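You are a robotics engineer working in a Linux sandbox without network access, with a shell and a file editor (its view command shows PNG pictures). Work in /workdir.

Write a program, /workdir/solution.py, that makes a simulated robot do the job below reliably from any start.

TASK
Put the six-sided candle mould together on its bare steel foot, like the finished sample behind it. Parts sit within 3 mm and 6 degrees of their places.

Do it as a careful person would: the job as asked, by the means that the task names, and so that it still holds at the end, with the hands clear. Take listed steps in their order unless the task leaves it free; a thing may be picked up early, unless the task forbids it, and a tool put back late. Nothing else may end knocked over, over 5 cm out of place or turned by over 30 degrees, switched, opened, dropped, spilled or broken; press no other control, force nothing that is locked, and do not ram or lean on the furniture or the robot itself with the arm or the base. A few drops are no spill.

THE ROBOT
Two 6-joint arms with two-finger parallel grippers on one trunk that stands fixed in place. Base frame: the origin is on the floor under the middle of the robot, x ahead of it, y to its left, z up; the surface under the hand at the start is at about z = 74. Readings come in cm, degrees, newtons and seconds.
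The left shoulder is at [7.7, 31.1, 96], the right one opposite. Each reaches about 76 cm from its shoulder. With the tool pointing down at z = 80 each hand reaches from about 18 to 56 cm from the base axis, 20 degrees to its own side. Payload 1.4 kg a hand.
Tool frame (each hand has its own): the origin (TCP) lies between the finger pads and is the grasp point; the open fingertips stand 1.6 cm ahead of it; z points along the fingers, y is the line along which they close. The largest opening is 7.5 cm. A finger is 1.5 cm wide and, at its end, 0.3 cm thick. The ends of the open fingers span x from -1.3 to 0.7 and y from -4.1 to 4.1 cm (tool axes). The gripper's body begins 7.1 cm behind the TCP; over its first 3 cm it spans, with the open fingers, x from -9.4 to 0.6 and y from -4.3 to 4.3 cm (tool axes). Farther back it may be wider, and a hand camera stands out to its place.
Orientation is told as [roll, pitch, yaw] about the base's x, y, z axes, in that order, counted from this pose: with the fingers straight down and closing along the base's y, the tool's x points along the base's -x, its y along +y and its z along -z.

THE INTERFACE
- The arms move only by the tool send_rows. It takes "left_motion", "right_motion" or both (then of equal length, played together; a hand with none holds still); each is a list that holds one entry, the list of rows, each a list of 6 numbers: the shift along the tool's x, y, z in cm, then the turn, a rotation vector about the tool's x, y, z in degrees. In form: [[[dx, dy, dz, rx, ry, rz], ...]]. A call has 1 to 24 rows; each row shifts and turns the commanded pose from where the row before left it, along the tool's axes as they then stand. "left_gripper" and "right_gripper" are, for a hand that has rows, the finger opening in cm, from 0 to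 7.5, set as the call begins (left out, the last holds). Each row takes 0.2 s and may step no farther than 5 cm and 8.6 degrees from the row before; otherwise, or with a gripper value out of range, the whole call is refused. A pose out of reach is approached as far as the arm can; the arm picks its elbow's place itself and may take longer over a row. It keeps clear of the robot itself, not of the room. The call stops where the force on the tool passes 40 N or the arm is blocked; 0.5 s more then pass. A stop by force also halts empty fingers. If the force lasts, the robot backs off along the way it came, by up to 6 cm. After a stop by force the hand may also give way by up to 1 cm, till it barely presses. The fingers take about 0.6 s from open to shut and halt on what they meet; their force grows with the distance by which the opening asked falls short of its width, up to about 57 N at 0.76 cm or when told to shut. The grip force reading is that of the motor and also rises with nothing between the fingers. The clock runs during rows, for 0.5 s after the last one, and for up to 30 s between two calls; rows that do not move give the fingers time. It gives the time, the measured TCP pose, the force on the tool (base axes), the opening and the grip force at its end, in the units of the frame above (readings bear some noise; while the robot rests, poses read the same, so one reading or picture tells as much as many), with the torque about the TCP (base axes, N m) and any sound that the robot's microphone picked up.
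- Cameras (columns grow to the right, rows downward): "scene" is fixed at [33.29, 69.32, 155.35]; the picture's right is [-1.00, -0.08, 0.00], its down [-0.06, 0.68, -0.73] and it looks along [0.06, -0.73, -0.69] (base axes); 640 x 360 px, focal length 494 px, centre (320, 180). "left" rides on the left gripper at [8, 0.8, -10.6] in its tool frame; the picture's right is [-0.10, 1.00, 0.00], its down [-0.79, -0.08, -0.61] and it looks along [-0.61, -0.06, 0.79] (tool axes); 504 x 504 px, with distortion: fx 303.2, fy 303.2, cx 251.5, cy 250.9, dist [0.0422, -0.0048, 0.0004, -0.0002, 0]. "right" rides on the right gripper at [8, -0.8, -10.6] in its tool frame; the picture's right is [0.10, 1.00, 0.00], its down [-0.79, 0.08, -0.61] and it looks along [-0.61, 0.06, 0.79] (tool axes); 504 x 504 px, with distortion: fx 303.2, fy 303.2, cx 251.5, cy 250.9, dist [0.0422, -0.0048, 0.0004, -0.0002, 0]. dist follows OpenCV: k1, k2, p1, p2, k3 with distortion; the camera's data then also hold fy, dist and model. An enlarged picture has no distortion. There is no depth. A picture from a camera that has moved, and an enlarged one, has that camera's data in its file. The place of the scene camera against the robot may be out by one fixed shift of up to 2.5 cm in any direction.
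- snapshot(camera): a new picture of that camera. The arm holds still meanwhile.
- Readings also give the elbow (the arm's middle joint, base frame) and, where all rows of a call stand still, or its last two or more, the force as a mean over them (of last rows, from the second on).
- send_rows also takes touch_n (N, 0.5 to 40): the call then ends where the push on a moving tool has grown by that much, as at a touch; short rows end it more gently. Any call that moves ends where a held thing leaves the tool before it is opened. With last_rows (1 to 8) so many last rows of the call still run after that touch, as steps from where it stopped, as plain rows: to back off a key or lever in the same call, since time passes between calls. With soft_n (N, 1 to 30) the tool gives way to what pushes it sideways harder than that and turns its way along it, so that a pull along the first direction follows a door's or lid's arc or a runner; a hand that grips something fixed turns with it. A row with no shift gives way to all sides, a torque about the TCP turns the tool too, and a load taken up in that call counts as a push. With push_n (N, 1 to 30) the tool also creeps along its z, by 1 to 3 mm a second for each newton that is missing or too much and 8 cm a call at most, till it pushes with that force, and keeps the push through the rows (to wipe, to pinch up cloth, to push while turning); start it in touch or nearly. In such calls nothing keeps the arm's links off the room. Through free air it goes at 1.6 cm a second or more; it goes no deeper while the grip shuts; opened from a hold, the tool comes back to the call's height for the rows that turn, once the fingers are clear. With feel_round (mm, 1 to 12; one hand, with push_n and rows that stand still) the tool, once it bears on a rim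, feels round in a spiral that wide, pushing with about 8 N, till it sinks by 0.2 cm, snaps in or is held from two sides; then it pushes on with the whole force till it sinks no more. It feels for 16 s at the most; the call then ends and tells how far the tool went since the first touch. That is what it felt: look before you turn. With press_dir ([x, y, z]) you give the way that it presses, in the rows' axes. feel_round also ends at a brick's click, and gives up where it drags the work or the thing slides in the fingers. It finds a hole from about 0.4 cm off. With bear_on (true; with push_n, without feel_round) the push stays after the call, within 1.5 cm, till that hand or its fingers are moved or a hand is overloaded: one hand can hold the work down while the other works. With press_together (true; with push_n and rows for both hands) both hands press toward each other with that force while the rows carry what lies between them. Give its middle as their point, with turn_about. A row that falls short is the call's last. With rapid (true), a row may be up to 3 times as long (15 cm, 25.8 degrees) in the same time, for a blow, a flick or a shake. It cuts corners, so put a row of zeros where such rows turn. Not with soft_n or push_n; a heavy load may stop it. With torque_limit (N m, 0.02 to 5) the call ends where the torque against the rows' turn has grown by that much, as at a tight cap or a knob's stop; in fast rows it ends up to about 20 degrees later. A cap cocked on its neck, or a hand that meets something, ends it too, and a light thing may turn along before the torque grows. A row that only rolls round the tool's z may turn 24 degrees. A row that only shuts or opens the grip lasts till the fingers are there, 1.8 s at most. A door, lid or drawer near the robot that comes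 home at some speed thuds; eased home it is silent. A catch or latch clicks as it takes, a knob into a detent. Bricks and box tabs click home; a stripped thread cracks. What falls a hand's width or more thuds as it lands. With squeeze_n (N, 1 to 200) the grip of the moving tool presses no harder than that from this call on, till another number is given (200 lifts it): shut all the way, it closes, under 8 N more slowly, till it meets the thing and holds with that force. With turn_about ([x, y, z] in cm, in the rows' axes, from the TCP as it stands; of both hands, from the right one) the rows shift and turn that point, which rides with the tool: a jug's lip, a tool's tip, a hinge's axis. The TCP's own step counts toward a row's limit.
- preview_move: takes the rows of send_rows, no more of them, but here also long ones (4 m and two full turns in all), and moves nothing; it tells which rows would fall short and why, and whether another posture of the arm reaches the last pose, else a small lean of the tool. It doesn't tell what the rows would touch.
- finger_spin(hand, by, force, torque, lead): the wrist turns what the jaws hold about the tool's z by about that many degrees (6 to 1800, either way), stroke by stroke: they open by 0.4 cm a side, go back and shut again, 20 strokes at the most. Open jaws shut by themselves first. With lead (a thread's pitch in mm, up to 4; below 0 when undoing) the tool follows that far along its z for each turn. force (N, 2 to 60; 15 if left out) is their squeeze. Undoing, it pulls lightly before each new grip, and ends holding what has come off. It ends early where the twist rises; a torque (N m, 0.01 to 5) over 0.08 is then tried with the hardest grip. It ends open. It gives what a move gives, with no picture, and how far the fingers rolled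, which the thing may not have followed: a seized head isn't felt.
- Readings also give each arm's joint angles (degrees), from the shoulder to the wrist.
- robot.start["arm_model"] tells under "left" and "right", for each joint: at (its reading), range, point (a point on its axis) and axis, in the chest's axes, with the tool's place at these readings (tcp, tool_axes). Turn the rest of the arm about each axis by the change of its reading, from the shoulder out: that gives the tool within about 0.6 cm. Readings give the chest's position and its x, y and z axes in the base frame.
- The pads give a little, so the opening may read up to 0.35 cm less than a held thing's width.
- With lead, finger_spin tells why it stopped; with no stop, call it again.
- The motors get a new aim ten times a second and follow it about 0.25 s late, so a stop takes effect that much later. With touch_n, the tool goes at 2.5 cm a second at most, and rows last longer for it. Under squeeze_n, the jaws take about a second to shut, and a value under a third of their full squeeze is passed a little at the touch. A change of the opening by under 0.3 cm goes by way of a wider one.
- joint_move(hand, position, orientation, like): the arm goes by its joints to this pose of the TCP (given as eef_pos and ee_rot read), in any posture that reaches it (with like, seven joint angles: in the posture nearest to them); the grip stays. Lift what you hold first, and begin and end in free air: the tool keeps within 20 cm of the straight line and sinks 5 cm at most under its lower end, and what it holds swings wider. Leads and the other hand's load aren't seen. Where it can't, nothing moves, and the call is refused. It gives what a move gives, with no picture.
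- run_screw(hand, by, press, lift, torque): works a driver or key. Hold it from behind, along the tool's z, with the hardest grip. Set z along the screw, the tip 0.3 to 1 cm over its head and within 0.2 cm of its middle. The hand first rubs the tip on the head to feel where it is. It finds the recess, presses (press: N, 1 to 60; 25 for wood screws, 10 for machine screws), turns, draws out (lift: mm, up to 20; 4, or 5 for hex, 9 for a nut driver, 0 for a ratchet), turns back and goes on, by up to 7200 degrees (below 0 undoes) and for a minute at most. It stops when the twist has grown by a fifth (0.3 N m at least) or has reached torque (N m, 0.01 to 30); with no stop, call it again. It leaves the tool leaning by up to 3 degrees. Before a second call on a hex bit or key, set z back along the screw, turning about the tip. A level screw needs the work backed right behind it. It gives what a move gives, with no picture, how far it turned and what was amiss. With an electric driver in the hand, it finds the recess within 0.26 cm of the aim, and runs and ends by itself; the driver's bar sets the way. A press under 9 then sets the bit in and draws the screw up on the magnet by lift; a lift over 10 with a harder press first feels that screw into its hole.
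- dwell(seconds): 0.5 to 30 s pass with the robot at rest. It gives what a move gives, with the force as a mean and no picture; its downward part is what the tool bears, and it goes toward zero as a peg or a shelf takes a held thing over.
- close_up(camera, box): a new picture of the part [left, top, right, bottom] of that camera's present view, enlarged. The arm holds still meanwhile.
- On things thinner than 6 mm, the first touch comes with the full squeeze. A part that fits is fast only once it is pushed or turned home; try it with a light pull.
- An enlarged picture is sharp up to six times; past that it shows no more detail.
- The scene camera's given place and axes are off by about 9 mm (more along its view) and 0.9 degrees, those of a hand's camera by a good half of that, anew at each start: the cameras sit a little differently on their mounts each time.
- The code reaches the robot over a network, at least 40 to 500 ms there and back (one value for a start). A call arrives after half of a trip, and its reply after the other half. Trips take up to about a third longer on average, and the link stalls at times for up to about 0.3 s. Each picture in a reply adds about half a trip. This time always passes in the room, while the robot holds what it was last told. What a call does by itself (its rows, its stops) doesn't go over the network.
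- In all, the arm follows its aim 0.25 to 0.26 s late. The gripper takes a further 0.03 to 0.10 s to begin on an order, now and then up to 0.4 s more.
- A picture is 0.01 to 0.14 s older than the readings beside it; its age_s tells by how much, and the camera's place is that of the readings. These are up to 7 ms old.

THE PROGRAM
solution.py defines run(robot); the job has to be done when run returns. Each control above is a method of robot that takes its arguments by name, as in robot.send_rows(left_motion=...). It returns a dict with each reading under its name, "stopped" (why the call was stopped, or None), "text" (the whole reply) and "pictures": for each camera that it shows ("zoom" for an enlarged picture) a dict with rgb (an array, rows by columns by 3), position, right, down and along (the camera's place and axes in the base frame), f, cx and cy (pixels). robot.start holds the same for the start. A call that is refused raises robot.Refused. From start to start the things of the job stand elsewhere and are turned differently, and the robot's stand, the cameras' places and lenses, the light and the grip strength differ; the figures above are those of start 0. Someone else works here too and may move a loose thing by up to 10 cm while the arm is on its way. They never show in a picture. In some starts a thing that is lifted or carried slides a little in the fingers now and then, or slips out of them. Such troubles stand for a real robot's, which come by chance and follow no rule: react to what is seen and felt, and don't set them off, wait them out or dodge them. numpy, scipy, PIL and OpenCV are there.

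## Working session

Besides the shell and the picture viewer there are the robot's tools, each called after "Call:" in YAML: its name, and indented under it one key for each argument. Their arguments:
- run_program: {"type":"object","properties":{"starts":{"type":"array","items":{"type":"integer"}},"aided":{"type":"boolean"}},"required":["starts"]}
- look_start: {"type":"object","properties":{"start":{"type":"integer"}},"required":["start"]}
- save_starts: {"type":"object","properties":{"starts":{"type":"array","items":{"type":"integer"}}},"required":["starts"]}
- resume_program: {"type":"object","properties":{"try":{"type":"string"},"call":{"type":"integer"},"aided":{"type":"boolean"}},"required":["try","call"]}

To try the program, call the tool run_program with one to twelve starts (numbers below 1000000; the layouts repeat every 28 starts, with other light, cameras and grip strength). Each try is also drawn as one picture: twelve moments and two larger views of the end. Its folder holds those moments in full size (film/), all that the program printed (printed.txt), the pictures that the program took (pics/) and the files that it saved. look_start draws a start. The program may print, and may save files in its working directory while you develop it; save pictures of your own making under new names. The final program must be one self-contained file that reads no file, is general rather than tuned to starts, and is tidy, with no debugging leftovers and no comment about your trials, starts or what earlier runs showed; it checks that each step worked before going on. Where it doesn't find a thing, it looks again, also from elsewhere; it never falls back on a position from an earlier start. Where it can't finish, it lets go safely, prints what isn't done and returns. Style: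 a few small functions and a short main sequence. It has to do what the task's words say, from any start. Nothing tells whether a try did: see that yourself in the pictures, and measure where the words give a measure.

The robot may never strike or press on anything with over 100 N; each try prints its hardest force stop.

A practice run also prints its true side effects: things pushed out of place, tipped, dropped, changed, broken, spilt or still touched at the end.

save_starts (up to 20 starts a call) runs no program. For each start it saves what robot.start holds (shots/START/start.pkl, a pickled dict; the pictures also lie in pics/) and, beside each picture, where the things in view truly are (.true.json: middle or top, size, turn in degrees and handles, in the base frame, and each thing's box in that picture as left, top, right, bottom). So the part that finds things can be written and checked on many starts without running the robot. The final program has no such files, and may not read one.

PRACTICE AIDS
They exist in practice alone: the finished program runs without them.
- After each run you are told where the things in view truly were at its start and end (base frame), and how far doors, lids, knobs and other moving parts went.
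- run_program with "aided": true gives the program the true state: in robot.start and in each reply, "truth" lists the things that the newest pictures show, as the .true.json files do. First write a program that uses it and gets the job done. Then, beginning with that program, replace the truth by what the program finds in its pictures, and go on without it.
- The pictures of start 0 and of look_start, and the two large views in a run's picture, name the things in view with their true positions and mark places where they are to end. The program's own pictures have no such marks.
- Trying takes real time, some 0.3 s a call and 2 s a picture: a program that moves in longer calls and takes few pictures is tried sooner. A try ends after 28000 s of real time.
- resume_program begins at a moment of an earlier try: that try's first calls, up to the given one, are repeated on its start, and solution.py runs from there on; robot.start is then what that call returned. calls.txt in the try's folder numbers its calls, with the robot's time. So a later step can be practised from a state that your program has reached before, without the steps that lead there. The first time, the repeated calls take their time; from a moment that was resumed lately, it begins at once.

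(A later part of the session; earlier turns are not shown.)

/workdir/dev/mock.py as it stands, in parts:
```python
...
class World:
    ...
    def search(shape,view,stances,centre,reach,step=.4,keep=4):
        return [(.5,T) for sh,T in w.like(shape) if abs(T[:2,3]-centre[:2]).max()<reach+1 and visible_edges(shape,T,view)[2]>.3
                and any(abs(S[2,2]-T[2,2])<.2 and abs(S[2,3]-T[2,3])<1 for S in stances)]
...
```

Call:
run_program:
  starts: [1,2,3,5,6,7,10,12,13,14,15,16]
  aided: true

```text
start 1: the program ran to its end; ended at 422 s after 244 calls; force stops 0; side effects: none; picture: runs/017_start1/film.png
truly, at the start (base frame, cm): brass wick pin middle [51.3, -18.0, 80.7], turned -125.0 degrees; clear mould half middle [50.6, 8.1, 78.2], turned -91.0 degrees; clear mould half middle [56.5, 6.4, 78.2], turned 79.0 degrees; red collar middle [38.4, -3.5, 74.7], turned 58.0 degrees; black centring cap middle [54.5, -33.1, 74.8], turned 8.0 degrees; short amber wall middle [30.7, 53.0, 77.0], turned -90.0 degrees; short amber wall middle [34.9, 53.0, 77.0], turned -90.0 degrees; long amber wall middle [39.1, 53.0, 77.0], turned -90.0 degrees; wall rest middle [37.0, 53.0, 74.9], turned -90.0 degrees; long amber wall middle [43.3, 53.0, 77.0], turned -90.0 degrees; pin block middle [51.4, -18.1, 75.3], turned -125.0 degrees; mould foot middle [50.0, -6.0, 75.4], turned -90.0 degrees; glass dome middle [52.0, -50.0, 83.1], turned -90.0 degrees; green stem holder middle [39.0, -56.0, 75.6], turned -90.0 degrees
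truly, at the end (base frame, cm): brass wick pin middle [50.0, -6.0, 80.6], turned -111.0 degrees; clear mould half middle [51.3, -6.0, 80.0], turned -90.0 degrees; clear mould half middle [48.7, -6.0, 80.0], turned 90.0 degrees; red collar middle [50.0, -6.0, 80.5], turned 30.0 degrees; black centring cap middle [50.0, -6.0, 84.2], turned 30.0 degrees; pin block middle [51.4, -18.2, 75.3], turned -125.0 degrees; glass dome middle [52.0, -50.0, 83.1], turned -90.0 degrees; short amber wall middle [30.7, 53.0, 77.0], turned -90.0 degrees; short amber wall middle [34.9, 53.0, 77.0], turned -90.0 degrees; long amber wall middle [39.1, 53.0, 77.0], turned -90.0 degrees; mould foot middle [50.0, -6.0, 75.4], turned -90.0 degrees; wall rest middle [37.0, 53.0, 74.9], turned -90.0 degrees; long amber wall middle [43.3, 53.0, 77.0], turned -90.0 degrees; green stem holder middle [39.0, -56.0, 75.6], turned -90.0 degrees
calls 244 fits 193 real 681 cpu 46

start 2: the program ran to its end; ended at 268 s after 138 calls; force stops 0; side effects: po dome is still touched; picture: runs/017_start2/film.png
truly, at the start (base frame, cm): brass wick pin middle [49.2, -19.0, 80.7], turned -83.0 degrees; clear mould half middle [47.1, 12.1, 78.2], turned -152.0 degrees; clear mould half middle [39.0, -18.7, 78.2], turned -95.0 degrees; red collar middle [52.5, -27.8, 74.7], turned -33.0 degrees; black centring cap middle [37.4, -4.5, 74.8], turned 41.0 degrees; pin block middle [49.4, -19.1, 75.3], turned -83.0 degrees; mould foot middle [50.0, -6.0, 75.4], turned -90.0 degrees; glass dome middle [52.0, -50.0, 83.1], turned -90.0 degrees; green stem holder middle [39.0, -56.0, 75.6], turned -90.0 degrees
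truly, at the end (base frame, cm): brass wick pin middle [49.2, -19.0, 80.7], turned -83.0 degrees; clear mould half middle [48.7, -6.0, 80.0], turned 90.0 degrees; clear mould half middle [51.4, -6.0, 80.0], turned -90.0 degrees; red collar middle [48.1, -36.7, 74.7], turned -38.0 degrees; black centring cap middle [37.4, -4.5, 74.8], turned 41.0 degrees; glass dome middle [52.5, -50.6, 83.1], turned -91.0 degrees; pin block middle [49.4, -19.1, 75.3], turned -83.0 degrees; green stem holder middle [39.0, -56.0, 75.6], turned -90.0 degrees; mould foot middle [50.0, -6.0, 75.4], turned -90.0 degrees; walnut base middle [50.0, -70.0, 75.3], turned -90.0 degrees; finished sample middle [67.5, -4.0, 81.9], turned -90.0 degrees; short amber wall middle [30.7, 53.0, 77.0], turned -90.0 degrees; leaflet middle [68.4, -73.0, 88.8], turned -90.0 degrees; short amber wall middle [34.9, 53.0, 77.0], turned -90.0 degrees; long amber wall middle [39.1, 53.0, 77.0], turned -90.0 degrees; wall rest middle [37.0, 53.0, 74.9], turned -90.0 degrees
the collar is no longer where it was
ped in row 13 (right hand): the arm was blocked (hand on something outside); the commanded pose is now the measured one

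calls 138 fits 110 real 432 cpu 30

start 3: the program ran to its end; ended at 575 s after 283 calls; force stops 0; side effects: none; picture: runs/017_start3/film.png
truly, at the start (base frame, cm): brass wick pin middle [43.6, -7.8, 80.7], turned -87.0 degrees; clear mould half middle [35.7, 20.6, 78.2], turned 154.0 degrees; clear mould half middle [46.0, 16.6, 78.2], turned 141.0 degrees; red collar middle [59.1, -13.1, 74.7], turned -22.0 degrees; black centring cap middle [32.3, 5.8, 74.8], turned -114.0 degrees; green stem holder middle [34.0, -46.0, 75.6], turned -90.0 degrees; glass dome middle [47.0, -40.0, 83.1], turned -90.0 degrees; mould foot middle [45.0, 4.0, 75.4], turned -90.0 degrees; walnut base middle [45.0, -60.0, 75.3], turned -90.0 degrees; pin block middle [43.7, -7.9, 75.3], turned -87.0 degrees; finished sample middle [62.5, 6.0, 81.9], turned -90.0 degrees; leaflet middle [63.4, -63.0, 88.8], turned -90.0 degrees
truly, at the end (base frame, cm): brass wick pin middle [45.0, 4.0, 80.6], turned -78.0 degrees; clear mould half middle [46.3, 4.0, 80.0], turned -90.0 degrees; clear mould half middle [43.7, 4.1, 80.0], turned 90.0 degrees; red collar middle [45.0, 4.0, 80.5], turned -31.0 degrees; black centring cap middle [45.0, 4.1, 84.2], turned -90.0 degrees; glass dome middle [47.0, -40.0, 83.1], turned -90.0 degrees; pin block middle [43.4, -7.9, 75.3], turned -87.0 degrees; green stem holder middle [34.0, -46.0, 75.6], turned -90.0 degrees; mould foot middle [45.0, 4.0, 75.4], turned -90.0 degrees
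calls 283 fits 227 real 854 cpu 54

start 5: the program ran to its end; ended at 413 s after 209 calls; force stops 0; side effects: pm cap is still touched; picture: runs/017_start5/film.png
truly, at the start (base frame, cm): brass wick pin middle [38.4, -22.4, 80.7], turned -69.0 degrees; clear mould half middle [39.2, 6.3, 78.2], turned -160.0 degrees; clear mould half middle [48.6, 12.0, 78.2], turned 82.0 degrees; red collar middle [25.1, 5.0, 74.7], turned 18.0 degrees; black centring cap middle [29.0, -19.5, 74.8], turned -163.0 degrees; long amber wall middle [29.1, 53.0, 77.0], turned -90.0 degrees; short amber wall middle [24.9, 53.0, 77.0], turned -90.0 degrees; pin block middle [38.6, -22.4, 75.3], turned -69.0 degrees; long amber wall middle [33.3, 53.0, 77.0], turned -90.0 degrees; short amber wall middle [20.7, 53.0, 77.0], turned -90.0 degrees; wall rest middle [27.0, 53.0, 74.9], turned -90.0 degrees; mould foot middle [40.0, -6.0, 75.4], turned -90.0 degrees; glass dome middle [42.0, -50.0, 83.1], turned -90.0 degrees; finished sample middle [57.5, -4.0, 81.9], turned -90.0 degrees; green stem holder middle [29.0, -56.0, 75.6], turned -90.0 degrees
truly, at the end (base frame, cm): brass wick pin middle [40.0, -6.0, 80.6], turned -49.0 degrees; clear mould half middle [41.3, -6.0, 80.0], turned -90.0 degrees; clear mould half middle [38.7, -6.0, 80.0], turned 90.0 degrees; red collar middle [40.0, -6.1, 80.5], turned -30.0 degrees; black centring cap middle [38.9, -6.0, 91.3], turned -91.0 degrees; mould foot middle [40.0, -6.0, 75.4], turned -90.0 degrees; pin block middle [38.6, -22.4, 75.3], turned -69.0 degrees; finished sample middle [57.5, -4.0, 81.9], turned -90.0 degrees; glass dome middle [42.0, -50.0, 83.1], turned -90.0 degrees; green stem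 holder middle [29.0, -56.0, 75.6], turned -90.0 degrees
self.side} arm stopped: {reply['stopped'] or 'it fell short'}")
<run_path>.Trouble: the left arm stopped: it fell short

calls 209 fits 165 real 623 cpu 43

start 6: the program ran to its end; ended at 425 s after 209 calls; force stops 0; side effects: none; picture: runs/017_start6/film.png
truly, at the start (base frame, cm): brass wick pin middle [59.7, -20.7, 80.7], turned -100.0 degrees; clear mould half middle [43.4, 1.3, 78.2], turned 48.0 degrees; clear mould half middle [42.0, -8.8, 78.2], turned 31.0 degrees; red collar middle [54.1, -32.0, 74.7], turned -164.0 degrees; black centring cap middle [44.3, -26.6, 74.8], turned 55.0 degrees; mould foot middle [55.0, -6.0, 75.4], turned -90.0 degrees; pin block middle [59.8, -20.8, 75.3], turned -100.0 degrees; glass dome middle [57.0, -50.0, 83.1], turned -90.0 degrees; green stem holder middle [44.0, -56.0, 75.6], turned -90.0 degrees
truly, at the end (base frame, cm): brass wick pin middle [55.1, -6.1, 80.6], turned -73.0 degrees; clear mould half middle [53.7, -6.0, 80.0], turned 90.0 degrees; clear mould half middle [56.3, -6.0, 80.0], turned -90.0 degrees; red collar middle [55.0, -6.0, 80.5], turned -150.0 degrees; black centring cap middle [44.3, -26.6, 74.8], turned 55.0 degrees; mould foot middle [55.0, -6.0, 75.4], turned -90.0 degrees; pin block middle [59.6, -20.9, 75.3], turned -100.0 degrees; finished sample middle [72.5, -4.0, 81.9], turned -90.0 degrees; glass dome middle [57.0, -50.0, 83.1], turned -90.0 degrees
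 raise Trouble(f'the {part.name} does not sit in its place')
<run_path>.Trouble: the wick pin does not sit in its place

calls 209 fits 174 real 660 cpu 41

start 7: the program ran to its end; ended at 441 s after 247 calls; force stops 0; side effects: none; picture: runs/017_start7/film.png
truly, at the start (base frame, cm): brass wick pin middle [54.9, -14.5, 80.7], turned -78.0 degrees; clear mould half middle [30.8, -6.3, 78.2], turned -71.0 degrees; clear mould half middle [41.4, 10.0, 78.2], turned 29.0 degrees; red collar middle [43.6, -20.1, 74.7], turned 115.0 degrees; black centring cap middle [42.3, -32.7, 74.8], turned -49.0 degrees; glass dome middle [47.0, -50.0, 83.1], turned -90.0 degrees; mould foot middle [45.0, -6.0, 75.4], turned -90.0 degrees; pin block middle [55.1, -14.6, 75.3], turned -78.0 degrees; green stem holder middle [34.0, -56.0, 75.6], turned -90.0 degrees; finished sample middle [62.5, -4.0, 81.9], turned -90.0 degrees
truly, at the end (base frame, cm): brass wick pin middle [45.0, -6.0, 80.6], turned -70.0 degrees; clear mould half middle [46.4, -6.0, 80.0], turned -90.0 degrees; clear mould half middle [43.7, -6.0, 80.0], turned 90.0 degrees; red collar middle [45.1, -6.0, 80.5], turned 150.0 degrees; black centring cap middle [45.0, -6.0, 84.2], turned 30.0 degrees; glass dome middle [47.0, -50.0, 83.1], turned -90.0 degrees; mould foot middle [45.0, -6.0, 75.4], turned -90.0 degrees; short amber wall middle [25.7, 53.0, 77.0], turned -90.0 degrees; short amber wall middle [29.9, 53.0, 77.0], turned -90.0 degrees; long amber wall middle [34.1, 53.0, 77.0], turned -90.0 degrees; pin block middle [55.2, -14.6, 75.3], turned -79.0 degrees; long amber wall middle [38.3, 53.0, 77.0], turned -90.0 degrees; wall rest middle [32.0, 53.0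, 74.9], turned -90.0 degrees; green stem holder middle [34.0, -56.0, 75.6], turned -90.0 degrees
calls 247 fits 192 real 695 cpu 46

start 10: the program ran to its end; ended at 540 s after 256 calls; force stops 0; side effects: none; picture: runs/017_start10/film.png
truly, at the start (base frame, cm): brass wick pin middle [55.1, -8.7, 80.7], turned -62.0 degrees; clear mould half middle [43.5, 20.1, 78.2], turned -1.0 degrees; clear mould half middle [55.8, 15.5, 78.2], turned 26.0 degrees; red collar middle [44.7, -6.7, 74.7], turned 84.0 degrees; black centring cap middle [46.4, -20.6, 74.8], turned -59.0 degrees; short amber wall middle [35.7, 63.0, 77.0], turned -90.0 degrees; short amber wall middle [39.9, 63.0, 77.0], turned -90.0 degrees; pin block middle [55.3, -8.7, 75.3], turned -62.0 degrees; long amber wall middle [44.1, 63.0, 77.0], turned -90.0 degrees; wall rest middle [42.0, 63.0, 74.9], turned -90.0 degrees; long amber wall middle [48.3, 63.0, 77.0], turned -90.0 degrees; mould foot middle [55.0, 4.0, 75.4], turned -90.0 degrees; glass dome middle [57.0, -40.0, 83.1], turned -90.0 degrees; green stem holder middle [44.0, -46.0, 75.6], turned -90.0 degrees
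truly, at the end (base frame, cm): brass wick pin middle [55.0, 4.0, 80.6], turned -49.0 degrees; clear mould half middle [56.4, 4.0, 80.0], turned -90.0 degrees; clear mould half middle [53.8, 4.0, 80.0], turned 90.0 degrees; red collar middle [55.0, 4.0, 80.5], turned 90.0 degrees; black centring cap middle [55.1, 4.0, 84.2], turned -90.0 degrees; glass dome middle [57.0, -40.0, 83.1], turned -90.0 degrees; pin block middle [55.2, -8.7, 75.3], turned -63.0 degrees
calls 256 fits 209 real 780 cpu 52

start 12: the program ran to its end; ended at 507 s after 262 calls; force stops 0; side effects: none; picture: runs/017_start12/film.png
truly, at the start (base frame, cm): brass wick pin middle [55.0, -17.4, 80.7], turned -87.0 degrees; clear mould half middle [39.2, 12.6, 78.2], turned 102.0 degrees; clear mould half middle [53.1, 6.7, 78.2], turned -65.0 degrees; red collar middle [37.0, -8.8, 74.7], turned -177.0 degrees; black centring cap middle [45.4, -19.9, 74.8], turned -104.0 degrees; short amber wall middle [30.7, 53.0, 77.0], turned -90.0 degrees; short amber wall middle [34.9, 53.0, 77.0], turned -90.0 degrees; long amber wall middle [39.1, 53.0, 77.0], turned -90.0 degrees; wall rest middle [37.0, 53.0, 74.9], turned -90.0 degrees; long amber wall middle [43.3, 53.0, 77.0], turned -90.0 degrees; mould foot middle [50.0, -6.0, 75.4], turned -90.0 degrees; pin block middle [55.1, -17.5, 75.3], turned -87.0 degrees
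truly, at the end (base frame, cm): brass wick pin middle [50.0, -6.0, 80.6], turned -76.0 degrees; clear mould half middle [48.7, -6.0, 80.0], turned 90.0 degrees; clear mould half middle [51.3, -6.0, 80.0], turned -90.0 degrees; red collar middle [50.0, -6.0, 80.5], turned -150.0 degrees; black centring cap middle [50.1, -6.0, 84.2], turned -90.0 degrees; short amber wall middle [30.7, 53.0, 77.0], turned -90.0 degrees; glass dome middle [52.0, -50.0, 83.1], turned -90.0 degrees; pin block middle [55.1, -17.6, 75.3], turned -87.0 degrees; short amber wall middle [34.9, 53.0, 77.0], turned -90.0 degrees; long amber wall middle [39.1, 53.0, 77.0], turned -90.0 degrees; mould foot middle [50.0, -6.0, 75.4], turned -90.0 degrees; wall rest middle [37.0, 53.0, 74.9], turned -90.0 degrees; long amber wall middle [43.3, 53.0, 77.0], turned -90.0 degrees; green stem holder middle [39.0, -56.0, 75.6], turned -90.0 degrees
calls 262 fits 209 real 770 cpu 51

start 13: the program ran to its end; ended at 424 s after 218 calls; force stops 0; side effects: pm pin is still touched; picture: runs/017_start13/film.png
truly, at the start (base frame, cm): brass wick pin middle [58.6, -2.9, 80.7], turned -108.0 degrees; clear mould half middle [52.8, 27.5, 78.2], turned 66.0 degrees; clear mould half middle [42.2, 29.1, 78.2], turned 63.0 degrees; red collar middle [43.7, 19.2, 74.7], turned -179.0 degrees; black centring cap middle [47.7, -6.1, 74.8], turned 129.0 degrees; green stem holder middle [39.0, -41.0, 75.6], turned -90.0 degrees; glass dome middle [52.0, -35.0, 83.1], turned -90.0 degrees; walnut base middle [50.0, -55.0, 75.3], turned -90.0 degrees; mould foot middle [50.0, 9.0, 75.4], turned -90.0 degrees; short stem middle [51.0, -68.5, 77.1], turned -90.0 degrees; leaflet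 middle [68.4, -58.0, 88.8], turned -90.0 degrees; finished sample middle [67.5, 11.0, 81.9], turned -90.0 degrees
truly, at the end (base frame, cm): brass wick pin middle [50.0, 9.0, 81.1], turned -95.0 degrees; clear mould half middle [48.7, 9.0, 80.0], turned 90.0 degrees; clear mould half middle [51.3, 9.0, 80.0], turned -90.0 degrees; red collar middle [50.0, 9.0, 80.5], turned 150.0 degrees; black centring cap middle [47.7, -6.1, 74.8], turned 129.0 degrees; mould foot middle [50.0, 9.0, 75.4], turned -90.0 degrees; pin block middle [58.2, -3.0, 75.3], turned -107.0 degrees; finished sample middle [67.5, 11.0, 81.9], turned -90.0 degrees; glass dome middle [52.0, -35.0, 83.1], turned -90.0 degrees
the first half is no longer where it was
the first half is no longer where it was

    raise Trouble(f'the {part.name} is not seen in the hand')
<run_path>.Trouble: the wick pin is not seen in the hand

calls 218 fits 183 real 651 cpu 55

start 14: the program ran to its end; ended at 334 s after 144 calls; force stops 0; side effects: none; picture: runs/017_start14/film.png
truly, at the start (base frame, cm): brass wick pin middle [59.0, -1.9, 80.7], turned -74.0 degrees; clear mould half middle [40.3, 22.3, 78.2], turned 108.0 degrees; clear mould half middle [55.0, 27.6, 78.2], turned -178.0 degrees; red collar middle [40.0, -7.1, 74.7], turned 141.0 degrees; black centring cap middle [47.2, -18.2, 74.8], turned -23.0 degrees; mould foot middle [50.0, 9.0, 75.4], turned -90.0 degrees; glass dome middle [52.0, -35.0, 83.1], turned -90.0 degrees; green stem holder middle [39.0, -41.0, 75.6], turned -90.0 degrees; pin block middle [59.2, -2.0, 75.3], turned -74.0 degrees; finished sample middle [67.5, 11.0, 81.9], turned -90.0 degrees
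truly, at the end (base frame, cm): brass wick pin middle [59.0, -1.9, 80.7], turned -74.0 degrees; clear mould half middle [48.7, 9.0, 80.0], turned 90.0 degrees; clear mould half middle [51.4, 9.0, 80.0], turned -90.0 degrees; red collar middle [40.0, -7.1, 74.7], turned 141.0 degrees; black centring cap middle [47.2, -18.2, 74.8], turned -23.0 degrees; glass dome middle [52.0, -35.0, 83.1], turned -90.0 degrees; mould foot middle [50.0, 9.0, 75.4], turned -90.0 degrees
the collar is no longer where it was
the collar is no longer where it was
the collar is no longer where it was
the collar is no longer where it was
the collar is no longer where it was
the collar is no longer where it was
calls 144 fits 116 real 462 cpu 36

start 15: the program ran to its end; ended at 534 s after 237 calls; force stops 0; side effects: none; picture: runs/017_start15/film.png
truly, at the start (base frame, cm): brass wick pin middle [52.9, -15.9, 80.7], turned -61.0 degrees; clear mould half middle [27.8, -7.4, 78.2], turned 22.0 degrees; clear mould half middle [29.8, 5.7, 78.2], turned -32.0 degrees; red collar middle [42.8, -24.1, 74.7], turned -28.0 degrees; black centring cap middle [30.0, -22.7, 74.8], turned 58.0 degrees; glass dome middle [42.0, -50.0, 83.1], turned -90.0 degrees; mould foot middle [40.0, -6.0, 75.4], turned -90.0 degrees; pin block middle [53.1, -15.9, 75.3], turned -61.0 degrees; green stem holder middle [29.0, -56.0, 75.6], turned -90.0 degrees; finished sample middle [57.5, -4.0, 81.9], turned -90.0 degrees
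truly, at the end (base frame, cm): brass wick pin middle [40.0, -6.0, 80.6], turned -47.0 degrees; clear mould half middle [38.7, -6.0, 80.0], turned 90.0 degrees; clear mould half middle [41.3, -6.0, 80.0], turned -90.0 degrees; red collar middle [40.0, -6.1, 80.5], turned -30.0 degrees; black centring cap middle [40.0, -6.1, 84.2], turned 30.0 degrees; glass dome middle [42.0, -50.0, 83.1], turned -90.0 degrees; mould foot middle [40.0, -6.0, 75.4], turned -90.0 degrees; pin block middle [53.1, -16.0, 75.3], turned -62.0 degrees; short amber wall middle [24.9, 53.0, 77.0], turned -90.0 degrees; long amber wall middle [29.1, 53.0, 77.0], turned -90.0 degrees; short amber wall middle [20.7, 53.0, 77.0], turned -90.0 degrees; long amber wall middle [33.3, 53.0, 77.0], turned -90.0 degrees; green stem holder middle [29.0, -56.0, 75.6], turned -90.0 degrees; wall rest middle [27.0, 53.0, 74.9], turned -90.0 degrees
calls 237 fits 189 real 779 cpu 45

start 16: the program ran to its end; ended at 511 s after 235 calls; force stops 0; side effects: none; picture: runs/017_start16/film.png
truly, at the start (base frame, cm): brass wick pin middle [51.7, -15.6, 80.7], turned -82.0 degrees; clear mould half middle [43.7, 10.9, 78.2], turned -50.0 degrees; clear mould half middle [43.5, -18.4, 78.2], turned 16.0 degrees; red collar middle [33.0, -15.6, 74.7], turned -105.0 degrees; black centring cap middle [50.5, -29.8, 74.8], turned -107.0 degrees; pin block middle [51.9, -15.6, 75.3], turned -82.0 degrees; mould foot middle [45.0, -6.0, 75.4], turned -90.0 degrees; glass dome middle [47.0, -50.0, 83.1], turned -90.0 degrees; green stem holder middle [34.0, -56.0, 75.6], turned -90.0 degrees; finished sample middle [62.5, -4.0, 81.9], turned -90.0 degrees
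truly, at the end (base frame, cm): brass wick pin middle [45.0, -6.0, 80.6], turned -71.0 degrees; clear mould half middle [46.3, -6.0, 80.0], turned -90.0 degrees; clear mould half middle [43.7, -6.0, 80.0], turned 90.0 degrees; red collar middle [45.0, -6.1, 80.5], turned -90.0 degrees; black centring cap middle [45.0, -6.1, 84.2], turned -90.0 degrees; glass dome middle [47.0, -50.0, 83.1], turned -90.0 degrees; mould foot middle [45.0, -6.0, 75.4], turned -90.0 degrees; pin block middle [51.8, -15.7, 75.3], turned -83.0 degrees; short amber wall middle [25.7, 53.0, 77.0], turned -90.0 degrees; short amber wall middle [29.9, 53.0, 77.0], turned -90.0 degrees; long amber wall middle [34.1, 53.0, 77.0], turned -90.0 degrees; long amber wall middle [38.3, 53.0, 77.0], turned -90.0 degrees; wall rest middle [32.0, 53.0, 74.9], turned -90.0 degrees; green stem holder middle [34.0, -56.0, 75.6], turned -90.0 degrees
calls 235 fits 183 real 729 cpu 45
```

```bash
cd /workdir; cat > tr <<'E'
#!/bin/bash
# tr run start from to
cut -c1-175 runs/$1_start$2/trace.txt | grep -v '> line\|> settle\|> fingers\|> observe\|> confirm\|< confirm\|File "\|\^\^\|try: ' | awk -v a=$3 -v b=$4 '$1+0>=a && $1+0<=b' | sed 's/  */ /g; s/ [0-9.]*s$//'
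E
chmod +x tr; grep -h 'STOPPED\|TEXT' runs/01[5-7]*/trace.txt | cut -c1-220 | head; ./tr 017 5 200 209 | tail -22; echo; ./tr 017 6 196 209 | grep -v 'mould m' | tail -22
```

```text
 138  267.7   STOPPED stopped in row 13 (right hand): the arm was blocked (hand on something outside); the commanded pose is now the measured one
 202  397.6   TEXT ['left hand out of reach, approached as far as the arm can: row 2 (row 2: the arm would meet the other arm; short by 0.4 cm and 1.0 degrees)']
 207  405.3   TEXT ['left hand out of reach, approached as far as the arm can: row 3 (row 3: the arm would meet the other arm; short by 0.3 cm and 0.0 degrees)']
 201 396.6 < line miss [-0.04 -0. 0.01] 0.1
 202 397.6 TEXT ['left hand out of reach, approached as far as the arm can: row 2 (row 2: the arm would meet the other arm; short by 0.4 cm and 1.0 degrees)']
 202 397.6 < settle miss [-0.06 -0.13 -0.2 ] 0.3
 203 397.6 fit#164 cap m=0.77 d=[-0.14 0.19 0.13 -0.09 0.14 -0.04] at=[ 28.41 -19.94 74.55] tilt=0.4 vis=[0.62]
 204 400.9 < line miss [-0.07 0.23 0.27] 0.1
 205 400.9 fit#165 cap m=0.81 d=[ 0.05 -0.02 -0.09 0.06 -0.05 0.04] at=[ 28.44 -19.9 74.46] tilt=0.4 vis=[0.57]
 206 404.0 < fingers 5.51
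 207 405.3 TEXT ['left hand out of reach, approached as far as the arm can: row 3 (row 3: the arm would meet the other arm; short by 0.3 cm and 0.0 degrees)']
 207 405.3 < line miss [ 0.04 -0.02 -2.18] 0.3
 207 405.3 < pick opening 5.51
 207 405.3 > insert left [0. 0. 9.4]
 207 405.3 > travel left [38.92 -5.23 92.23]
 208 407.1 < line miss [-0.04 -0.08 -2.2 ] 0.1
 209 412.4 ! travel Trouble('the left arm stopped: it fell short')
 209 412.4 ! insert Trouble('the left arm stopped: it fell short')
 209 412.4 Traceback (most recent call last):

 196 400.8 fit#162 pin m=0.98 d=[-0.01 -0.01 0. -0.04 -0.04 -0. ] at=[55.68 -6.9 76.22] tilt=0.7 vis=[0.33, 0.19]
 196 400.8 < observe [-0.2 0.14 2.18 0.5 0.23 0.02]
 197 406.8 < settle miss [0.06 0.11 0.92] 0.8
 198 406.8 TRUTH ('pin', [55.1, -6.0, 82.3], -73.0, 0)
 199 406.8 fit#165 pin m=0.98 d=[-0.02 0.01 0.01 0.05 0.11 0. ] at=[55.67 -6.84 76.21] tilt=0.9 vis=[0.31, 0.21]
 199 406.8 < observe [-0.11 0.16 2.09 0.27 0.75 -0.3 ]
 200 412.7 < settle miss [ 0.03 -0.03 -0.27] 0.1
 201 412.7 TRUTH ('pin', [55.0, -6.0, 81.2], -73.0, 0)
 202 412.7 fit#168 pin m=0.97 d=[ 0.01 -0. -0. -0.02 0.02 -0. ] at=[55.52 -6.93 75.07] tilt=0.1 vis=[0.2, 0.12]
 202 412.7 < observe [-0.02 0.01 0.95 -0.1 -0.04 -0.08]
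 203 416.1 < line miss [-0.04 0.03 -0.13] 0.1
 204 416.1 TRUTH ('pin', [55.0, -6.0, 80.7], -73.0, 0)
 205 416.1 fit#171 pin m=0.98 d=[ 0.01 0. -0. 0.02 0.02 -0. ] at=[55.48 -6.92 74.62] tilt=0.2 vis=[0.15, 0.07]
 205 416.1 < observe [ 0.01 -0.03 0.48 -0.1 -0.03 -0.08]
 205 416.1 < sink True
 206 420.0 < fingers 1.9
 207 423.6 < line miss [-0.01 0.01 -0.89] 0.7
 207 423.6 > check right wick pin
 208 423.6 TRUTH ('pin', [55.1, -6.1, 80.6], -73.0, 1)
 209 423.6 fit#174 pin m=0.62 d=[-0.07 0.22 0.03 1.47 -0.42 -0. ] at=[55.32 -6.59 75. ] tilt=1.5 vis=[0.46, 0.32]
 209 423.6 < check False
 209 423.6 Traceback (most recent call last):
```

```bash
cd /workdir; ./tr 017 13 195 218 | grep -v '< line\|< settle'| tail -32; echo; ./tr 017 13 40 75 | grep 'half m\|TRUTH\|Moved\|next_move' | head -20; echo; ./tr 017 14 105 122 | grep -v '< line\|< settle' | head -20
```

```text
 203 400.2 fit#167 mould m=0.73 d=[-0.23 -0.34 -0.4 -0.73 0.14 0.04] at=[49.07 9.89 73.81] tilt=0.9 vis=[0.48]
 203 400.2 fit#168 pin m=0.94 d=[ 0. 0. -0. -0.05 0.06 0. ] at=[49.08 9.44 76.63] tilt=0.4 vis=[0.23, 0.23]
 203 400.2 < observe [ 0.19 -0.41 2.42 -0.34 -0.41 -0.21]
 205 405.6 TRUTH ('pin', [49.9, 9.1, 83.2], -96.0, 0)
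 205 405.6 fit#169 mould m=0.76 d=[ 0.05 0.01 -0. -0.03 -0.03 0.01] at=[49.48 9.61 74.21] tilt=0.3 vis=[0.28]
 206 405.6 fit#170 mould m=0.73 d=[-0.27 -0.36 -0.4 -0.67 0.18 0.13] at=[49.06 9.89 73.81] tilt=0.9 vis=[0.48]
 206 405.6 fit#171 pin m=0.94 d=[-0. -0. 0. -0.07 0.05 0. ] at=[49.39 9.77 77.12] tilt=0.3 vis=[0.28, 0.28]
 206 405.6 < observe [-0.18 -0.09 2.92 -0.06 -0.02 0.12]
 208 410.9 TRUTH ('pin', [50.0, 8.9, 82.9], -96.0, 0)
 208 410.9 fit#172 mould m=0.75 d=[-0.06 -0.02 0.02 0.02 0.07 0.01] at=[49.46 9.67 74.23] tilt=0.4 vis=[0.3]
 209 410.9 fit#173 mould m=0.73 d=[-0.2 -0.33 -0.43 -0.7 0.13 0.09] at=[49.06 9.88 73.8 ] tilt=0.9 vis=[0.48]
 209 410.9 fit#174 pin m=0.94 d=[-0. -0. 0. -0.03 -0.01 0. ] at=[49.4 9.56 76.88] tilt=0.3 vis=[0.26, 0.28]
 209 410.9 < observe [ 0.1 -0.07 2.65 -0.18 -0.16 0.19]
 209 410.9 > sink right [0. 0. 0.8] 2.00 0.00
 211 414.6 TRUTH ('pin', [50.0, 9.0, 82.2], -96.0, 0)
 211 414.6 fit#175 mould m=0.74 d=[-0.04 -0.07 -0.08 -0.03 -0.04 0.01] at=[49.39 9.71 74.15] tilt=0.3 vis=[0.31]
 212 414.6 fit#176 mould m=0.71 d=[-0.16 -0.26 -0.35 -0.66 0.16 0.09] at=[49.06 9.88 73.81] tilt=0.9 vis=[0.48]
 212 414.6 fit#177 pin m=0.95 d=[ 0. -0. 0. 0.01 -0.04 0. ] at=[49.42 9.74 76.06] tilt=0.5 vis=[0.19, 0.21]
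 212 414.6 < observe [-0.04 0.03 1.91 0.05 0.17 0.07]
 214 419.9 TRUTH ('pin', [50.0, 9.0, 81.7], -96.0, 0)
 214 419.9 fit#178 mould m=0.75 d=[0.02 0.01 0.06 0.03 0.06 0.05] at=[49.4 9.7 74.21] tilt=0.4 vis=[0.33]
 215 419.9 fit#179 mould m=0.72 d=[-0.17 -0.27 -0.4 -0.68 0.08 0.05] at=[49.06 9.87 73.81] tilt=0.9 vis=[0.48]
 215 419.9 fit#180 pin m=0.94 d=[-0. 0. 0. 0.03 0.02 0. ] at=[49.38 9.69 75.67] tilt=0.3 vis=[0.14, 0.19]
 215 419.9 < observe [-0.01 -0.02 1.46 0.07 -0.07 -0.12]
 217 423.2 TRUTH ('pin', [50.0, 9.0, 81.1], -95.0, 0)
 217 423.2 fit#181 mould m=0.73 d=[ 0.11 0.11 -0.07 -0.06 0.02 -0.11] at=[49.5 9.59 74.14] tilt=0.4 vis=[0.35]
 218 423.2 fit#182 mould m=0.72 d=[-0.3 -0.39 -0.3 -0.61 0.07 0.17] at=[49.05 9.89 73.85] tilt=0.9 vis=[0.48]
 218 423.2 fit#183 pin m=0.00 d=[ 0. 0. -0. 0. 0. 0.] at=[49.48 9.59 74.92] tilt=0.4 vis=[0.09, 0.12]
 218 423.2 ! observe Trouble('the wick pin is not seen in the hand')
 218 423.2 ! sink Trouble('the wick pin is not seen in the hand')
 218 423.2 ! insert Trouble('the wick pin is not seen in the hand')
 218 423.2 Traceback (most recent call last):

 42 78.0 fit#62 half m=0.69 d=[ 0.36 0.14 -0.11 -0.06 -0.13 0.15] at=[42.46 29.6 73.88] tilt=0.5 vis=[1.0]
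 46 85.6 fit#63 half m=0.69 d=[-0.2 -0.07 0.02 0.06 -0.06 -0.3 ] at=[42.43 29.39 73.9 ] tilt=0.6 vis=[0.96]
 48 90.2 fit#64 half m=0.70 d=[-0.04 0.01 -0.02 -0.03 0.01 -0.04] at=[42.4 29.36 73.88] tilt=0.6 vis=[0.96]
 50 94.9 fit#65 half m=0.73 d=[ 0.04 0. 0.01 -0. -0. 0.09] at=[42.42 29.4 73.88] tilt=0.6 vis=[0.95]
 52 98.0 fit#66 half m=0.70 d=[-0.02 -0. -0.03 0.05 -0.06 0.01] at=[42.41 29.39 73.86] tilt=0.7 vis=[0.91]
 58 116.2 TRUTH ('half', [52.0, 9.9, 83.9], -89.0, 0)
 59 116.2 fit#69 half m=0.64 d=[-0.08 -0.08 -0.2 -0.54 -0.99 0.18] at=[49.6 9.72 79.5 ] tilt=0.8 vis=[0.83, 0.94]
 63 124.4 TRUTH ('half', [51.3, 8.8, 81.2], -90.0, 0)
 64 124.4 fit#72 half m=0.66 d=[-0.01 0.01 0.04 -0.04 -0.04 -0.02] at=[48.93 8.82 76.97] tilt=0.6 vis=[0.82, 0.94]
 66 129.5 TRUTH ('half', [51.2, 9.1, 81.6], -90.0, 1)
 67 129.5 fit#75 half m=0.67 d=[-0. 0. -0. 0.03 0.06 0.02] at=[48.87 9.04 77.35] tilt=0.3 vis=[0.82, 0.94]
 69 134.6 TRUTH ('half', [51.3, 9.0, 81.8], -90.0, 0)
 70 134.6 fit#78 half m=0.66 d=[-0. -0. 0. -0.01 -0.02 0.05] at=[48.96 9.02 77.5 ] tilt=0.4 vis=[0.82, 0.94]
 72 139.1 TRUTH ('half', [51.3, 9.0, 80.1], -90.0, 0)
 73 139.1 fit#81 half m=0.67 d=[ 0.04 -0.02 0.05 -0.05 0.44 -0.12] at=[48.86 9.02 75.8 ] tilt=0.1 vis=[0.76, 0.88]

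 105 218.3 fit#99 mould m=0.72 d=[ 0.91 -0.62 -0.58 0.32 -0.07 0.22] at=[49.46 7.32 73.67] tilt=0.7 vis=[0.54]
 105 218.3 fit#100 half m=0.49 d=[-0.06 0.05 0.01 -0.24 -0.29 0.14] at=[50.08 8.18 76.05] tilt=0.8 vis=[0.91, 0.89]
 105 218.3 < check True
 105 218.3 > survey 
 105 218.3 > next_move 
 105 218.3 < next_move collar left cost 0.0 final True q=[-48. 60. 65. 41. -2. -6.] pitch 15
 105 218.3 > pick left collar 
 106 222.2 < fingers 7.45
 106 222.2 > travel left [37.52 -7.62 87.32]
 108 224.4 fit#101 collar m=0.44 d=[ 0.75 -0.57 0.48 -0.52 -0.14 -0.08] at=[40.23 -8.43 74.43] tilt=0.6 vis=[0.94]
 108 224.4 ! pick Moved('the collar is no longer where it was')
 108 224.4 > survey 
 108 224.4 > visit right 44.00 0.00
 108 224.4 > travel left [ 29.08 26.52 104. ]
 109 230.1 > travel right [ 36.56 -12.27 102.53]
 111 234.3 > seek right collar 36.00 
 112 234.3 fit#102 collar m=0.84 d=[ 0.13 -0. -0.11 -0.08 0.11 4.48] at=[39.22 -8.01 73.89] tilt=0.1 vis=[0.97]
 112 234.3 fit#103 collar m=0.26 d=[ 0.24 0.22 0.02 -0.34 -0.11 2.3 ] at=[39.36 -7.71 74.02] tilt=0.4 vis=[0.95]
 112 234.3 < seek True
 112 234.3 > next_move 
```

```bash
cd /workdir; cat > dev/slides.py <<'E'
import re,sys,glob,numpy as np
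for f in sorted(sum((glob.glob(f'/workdir/runs/{r}_start*/trace.txt') for r in sys.argv[1:]),[])):
    L=open(f).read().split('\n');out=[];na=0
    for i,l in enumerate(L):
        if '< observe' in l:
            na+=1
            m=re.search(r'fit#(\d+) (\w+) m=([\d.]+) d=\[(.*?)\]',L[i-1]);d=np.array(m[4].split(),float)
            if np.abs(d[:3]).max()>.3 or np.abs(d[3:]).max()>2 or float(m[3])<.45: out.append(f'  {l.split()[0]} #{m[1]} {m[2]} {m[3]} {d}')
    print(f.split('/')[-2],'obs',na,'sinkFalse',sum('sink False' in l for l in L));print(*out,sep='\n') if out else 0
E
python dev/slides.py 015 016 017; ./tr 017 13 76 125 | grep 'Moved' -B4 | grep 'fit\|TRUTH\|Moved'
```

```text
015_start24 obs 27 sinkFalse 0
016_start0 obs 29 sinkFalse 0
016_start10 obs 0 sinkFalse 0
016_start13 obs 0 sinkFalse 0
016_start6 obs 0 sinkFalse 0
017_start1 obs 33 sinkFalse 0
017_start10 obs 36 sinkFalse 0
  228 #185 cap 0.84 [-0.    0.04 -0.62  0.01 -1.14  0.33]
017_start12 obs 38 sinkFalse 0
  228 #179 cap 0.82 [ 0.    0.02 -0.35  0.04 -2.97  0.42]
017_start13 obs 26 sinkFalse 0
017_start14 obs 8 sinkFalse 0
017_start15 obs 34 sinkFalse 0
017_start16 obs 32 sinkFalse 0
  204 #156 cap 0.76 [ 0.07 -0.06 -0.74  0.04 -1.48  0.44]
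017_start2 obs 12 sinkFalse 0
017_start3 obs 45 sinkFalse 1
  56 #61 half 0.49 [-0.32 -0.23 -0.02  0.08 -0.15 -0.07]
  61 #64 half 0.37 [ 0.11  0.22 -0.03 -0.41 -0.11 -1.74]
017_start5 obs 25 sinkFalse 0
017_start6 obs 32 sinkFalse 0
  62 #67 half 0.39 [-0.07 -0.09  0.04  0.62 -0.36  0.42]
017_start7 obs 33 sinkFalse 0
 80 154.0 fit#85 half m=0.20 d=[ 0.31 -0.62 -0.42 0.17 0.24 -1.75] at=[53.3 27.41 73.59] tilt=0.6 vis=[1.0]
 80 154.0 ! pick Moved('the first half is no longer where it was')
 88 175.7 fit#92 half m=0.47 d=[ 0.29 -0.76 0.01 0.04 -0.29 0.1 ] at=[53.13 27.51 73.93] tilt=0.6 vis=[1.0]
 88 175.7 ! pick Moved('the first half is no longer where it was')
```

```bash
cd /workdir; python - <<'E'
import cv2,numpy as np
a=[cv2.imread(f'runs/017_start13/fit{n}.jpg') for n in (174,183)]+[cv2.imread('runs/017_start6/fit174.jpg')]
print([x.shape for x in a])
cv2.imwrite('pics/m.png',np.vstack([cv2.resize(x,(900,450)) for x in a[1:]]))
E
```

```text
[(504, 1008, 3), (504, 1008, 3), (504, 1008, 3)]
```

View /workdir/pics/m.png

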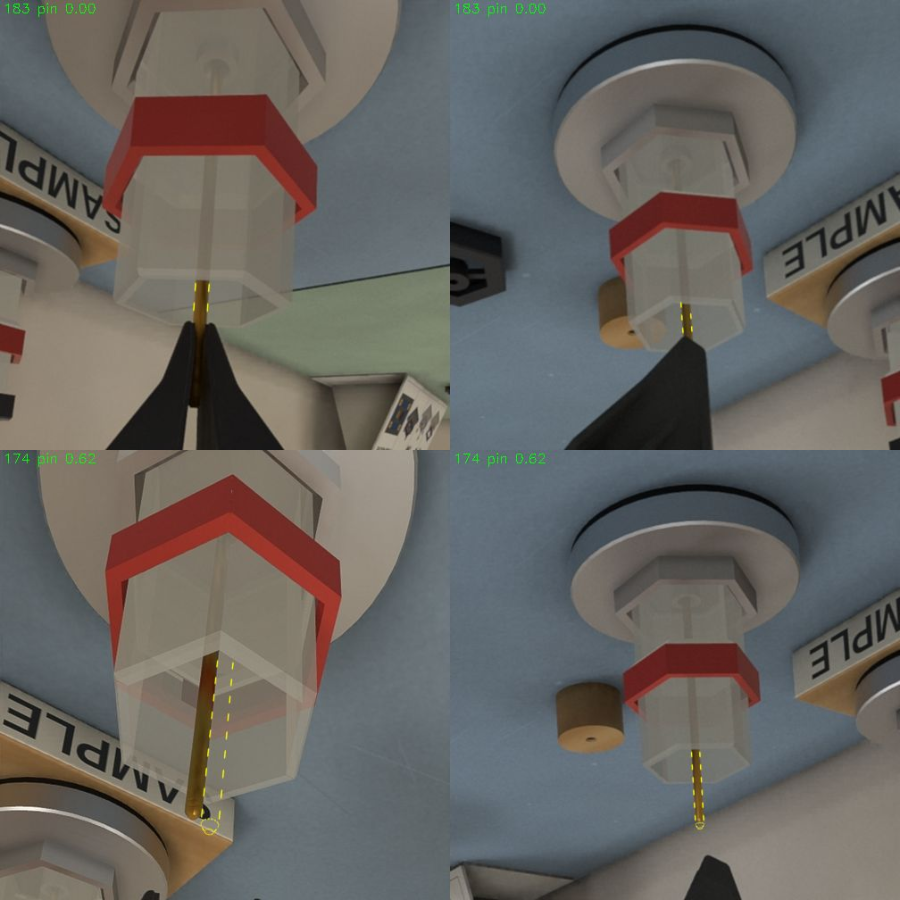

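```bash
cd /workdir; ./tr 017 10 218 232 | grep -v 'mould m'; echo;  ./tr 017 16 196 208 | grep -v 'mould m'; echo; ./tr 017 3 54 82 | grep -v '< line\|< settle\|mould m' | head -40
```

```text
 218 462.1 < settle miss [-0.29 -0.08 -0.24] 0.4
 219 462.1 fit#180 cap m=0.82 d=[-0. 0.01 0.01 -0.03 -0.17 -0.14] at=[ 45.91 -20.98 73.81] tilt=0.3 vis=[0.56]
 220 467.4 < settle miss [-0.04 -0.03 -0.1 ] 0.1
 221 467.4 fit#181 cap m=0.81 d=[ 0.02 -0.02 0.04 -0.05 -0.03 0.01] at=[ 45.94 -20.97 73.85] tilt=0.3 vis=[0.57]
 222 471.0 < line miss [-0.1 0. -0. ] 0.1
 223 471.0 fit#182 cap m=0.87 d=[-0. 0.07 -0.06 0.1 0.06 -0.05] at=[ 45.87 -20.94 73.79] tilt=0.4 vis=[0.51]
 224 474.4 < fingers 5.51
 225 477.2 < line miss [ 0.09 -0.01 0.05] 0.3
 225 477.2 < pick opening 5.51
 225 477.2 > insert right [0. 0. 9.4]
 225 477.2 > travel right [50.31 1.13 91.69]
 227 482.9 TRUTH ('cap', [51.3, 1.4, 90.5], -89.0, 1)
 228 482.9 fit#185 cap m=0.84 d=[-0. 0.04 -0.62 0.01 -1.14 0.33] at=[50.88 1.27 89.75] tilt=1.3 vis=[0.49, 0.34]
 228 482.9 < observe [ 2.56 -3.79 15.68 1.19 0.63 0.55]
 228 482.9 > check right wick pin
 230 482.9 fit#188 pin m=0.92 d=[-0. 0.01 -0.03 0.04 -0.15 0. ] at=[54.59 3.89 74.92] tilt=1.4 vis=[0.21, 0.32]
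 230 482.9 < check True
 231 488.5 < line miss [-0.04 -0.03 0.26] 0.3
 231 488.5 > align right [ 0.19 -0.24 13.6 ]
 232 490.6 < line miss [-0.17 -0.09 -0.45] 0.3

 196 431.0 fit#152 cap m=0.80 d=[ 0.18 0.16 -0.03 -0.1 -0.12 0.18] at=[ 51.97 -29.96 73.98] tilt=0.5 vis=[0.66]
 197 434.8 < line miss [-0.02 0.05 -0.05] 0.2
 198 434.8 fit#153 cap m=0.79 d=[ 0. 0.1 -0.04 -0.05 0.08 0.12] at=[ 51.95 -29.87 73.95] tilt=0.6 vis=[0.63]
 199 438.5 < fingers 5.52
 200 441.2 < line miss [ 0.09 0.06 -0.29] 0.2
 200 441.2 < pick opening 5.52
 200 441.2 > insert right [0. 0. 9.4]
 200 441.2 > travel right [45.95 -6.33 91.75]
 202 446.6 < line miss [ 0.03 0.11 -0.17] 0.3
 203 446.6 TRUTH ('cap', [45.2, -6.0, 89.5], -90.0, 1)
 204 446.6 fit#156 cap m=0.76 d=[ 0.07 -0.06 -0.74 0.04 -1.48 0.44] at=[46.44 -5.9 88.92] tilt=1.4 vis=[0.6, 0.34]
 204 446.6 < observe [-0.11 0.18 14.75 1.07 0.77 0.06]
 204 446.6 > check right wick pin
 206 446.6 TRUTH ('cap', [45.2, -6.0, 89.6], -90.0, 1)
 206 446.6 fit#159 pin m=0.91 d=[ 0. 0.01 -0.01 0.06 -0.07 -0. ] at=[46.2 -5.9 75.04] tilt=0.4 vis=[0.33, 0.32]
 206 446.6 < check True
 207 451.9 < line miss [ 0.09 0.11 -0.05] 0.2
 207 451.9 > align right [-0.08 -0.12 13.6 ]
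 208 453.9 < line miss [0.1 0.08 0.14] 0.2

 55 122.3 TRUTH ('half', [46.3, 4.2, 82.8], -90.0, 0)
 56 122.3 fit#61 half m=0.49 d=[-0.32 -0.23 -0.02 0.08 -0.15 -0.07] at=[44.77 3.87 78.87] tilt=0.2 vis=[0.88, 0.84]
 56 122.3 < observe [-0.19 -0.06 4.57 -0.38 -0.3 0.06]
 57 125.0 > align left [0. 0.12 3.4 ]
 60 131.5 TRUTH ('half', [46.2, 4.0, 81.5], -90.0, 0)
 61 131.5 fit#64 half m=0.37 d=[ 0.11 0.22 -0.03 -0.41 -0.11 -1.74] at=[45.04 3.68 77.59] tilt=0.6 vis=[0.86, 0.83]
 61 131.5 < observe [-0.17 -0.31 3.26 -0.48 0.11 -2.05]
 63 137.2 TRUTH ('half', [46.8, 3.8, 81.7], -88.0, 1)
 64 137.2 fit#67 half m=0.67 d=[0.17 0.22 0.06 0.19 0.3 1.73] at=[45.95 3.25 77.84] tilt=0.5 vis=[0.84, 0.84]
 64 137.2 < observe [ 0.3 0.55 3.49 0.44 -0. 1.54]
 66 142.9 TRUTH ('half', [46.4, 4.2, 81.2], -90.0, 1)
 67 142.9 fit#70 half m=0.69 d=[-0. 0.01 -0.01 0.02 -0.01 0.11] at=[45.44 3.68 77.37] tilt=0.8 vis=[0.84, 0.83]
 67 142.9 < observe [-0.21 0.12 3.04 -0.4 0.39 0.1 ]
 69 148.6 TRUTH ('half', [46.4, 3.9, 81.8], -90.0, 0)
 70 148.6 fit#73 half m=0.68 d=[-0. -0. -0. 0.02 0.04 -0.05] at=[45.42 3.36 77.92] tilt=0.2 vis=[0.84, 0.83]
 70 148.6 < observe [ 0.11 0.09 3.6 0.01 -0.08 -0.27]
 70 148.6 > sink left [0. 0. 1.8] 1.60 0.00
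 72 154.0 TRUTH ('half', [46.6, 3.7, 81.1], -90.0, 1)
 73 154.0 fit#76 half m=0.65 d=[-0.02 -0.02 0.02 -0.24 0.31 0.06] at=[45.7 3.21 77.16] tilt=0.7 vis=[0.84, 0.83]
 73 154.0 < observe [ 0.32 0.36 2.91 0.7 -0.43 -0.09]
 75 159.7 TRUTH ('half', [46.6, 3.8, 81.1], -90.0, 1)
 76 159.7 fit#79 half m=0.67 d=[ 0.01 -0. 0. 0.02 -0.04 0.01] at=[45.75 3.19 77.18] tilt=1.2 vis=[0.84, 0.83]
 76 159.7 < observe [ 0.32 0.38 2.9 1.13 -0.7 -0.26]
 79 165.4 fit#82 half m=0.67 d=[-0.02 -0.01 0. -0.2 0.15 0.05] at=[45.76 3.22 77.13] tilt=0.8 vis=[0.84, 0.83]
 79 165.4 < observe [ 0.33 0.4 2.91 0.85 -0.55 -0.09]
 79 165.4 < sink False
 79 165.4 > align left [0. 0.12 3.4 ]
 82 172.7 TRUTH ('half', [46.7, 3.7, 81.1], -90.0, 0)
```

```bash
cd /workdir; python - <<'E'
import cv2,numpy as np
a=[cv2.imread(f'runs/{n}.jpg') for n in ('017_start16/fit156','017_start3/fit064')]
cv2.imwrite('pics/m.png',np.vstack([cv2.resize(x,(1008,504)) for x in a]))
E
```

```text
(no output)
```

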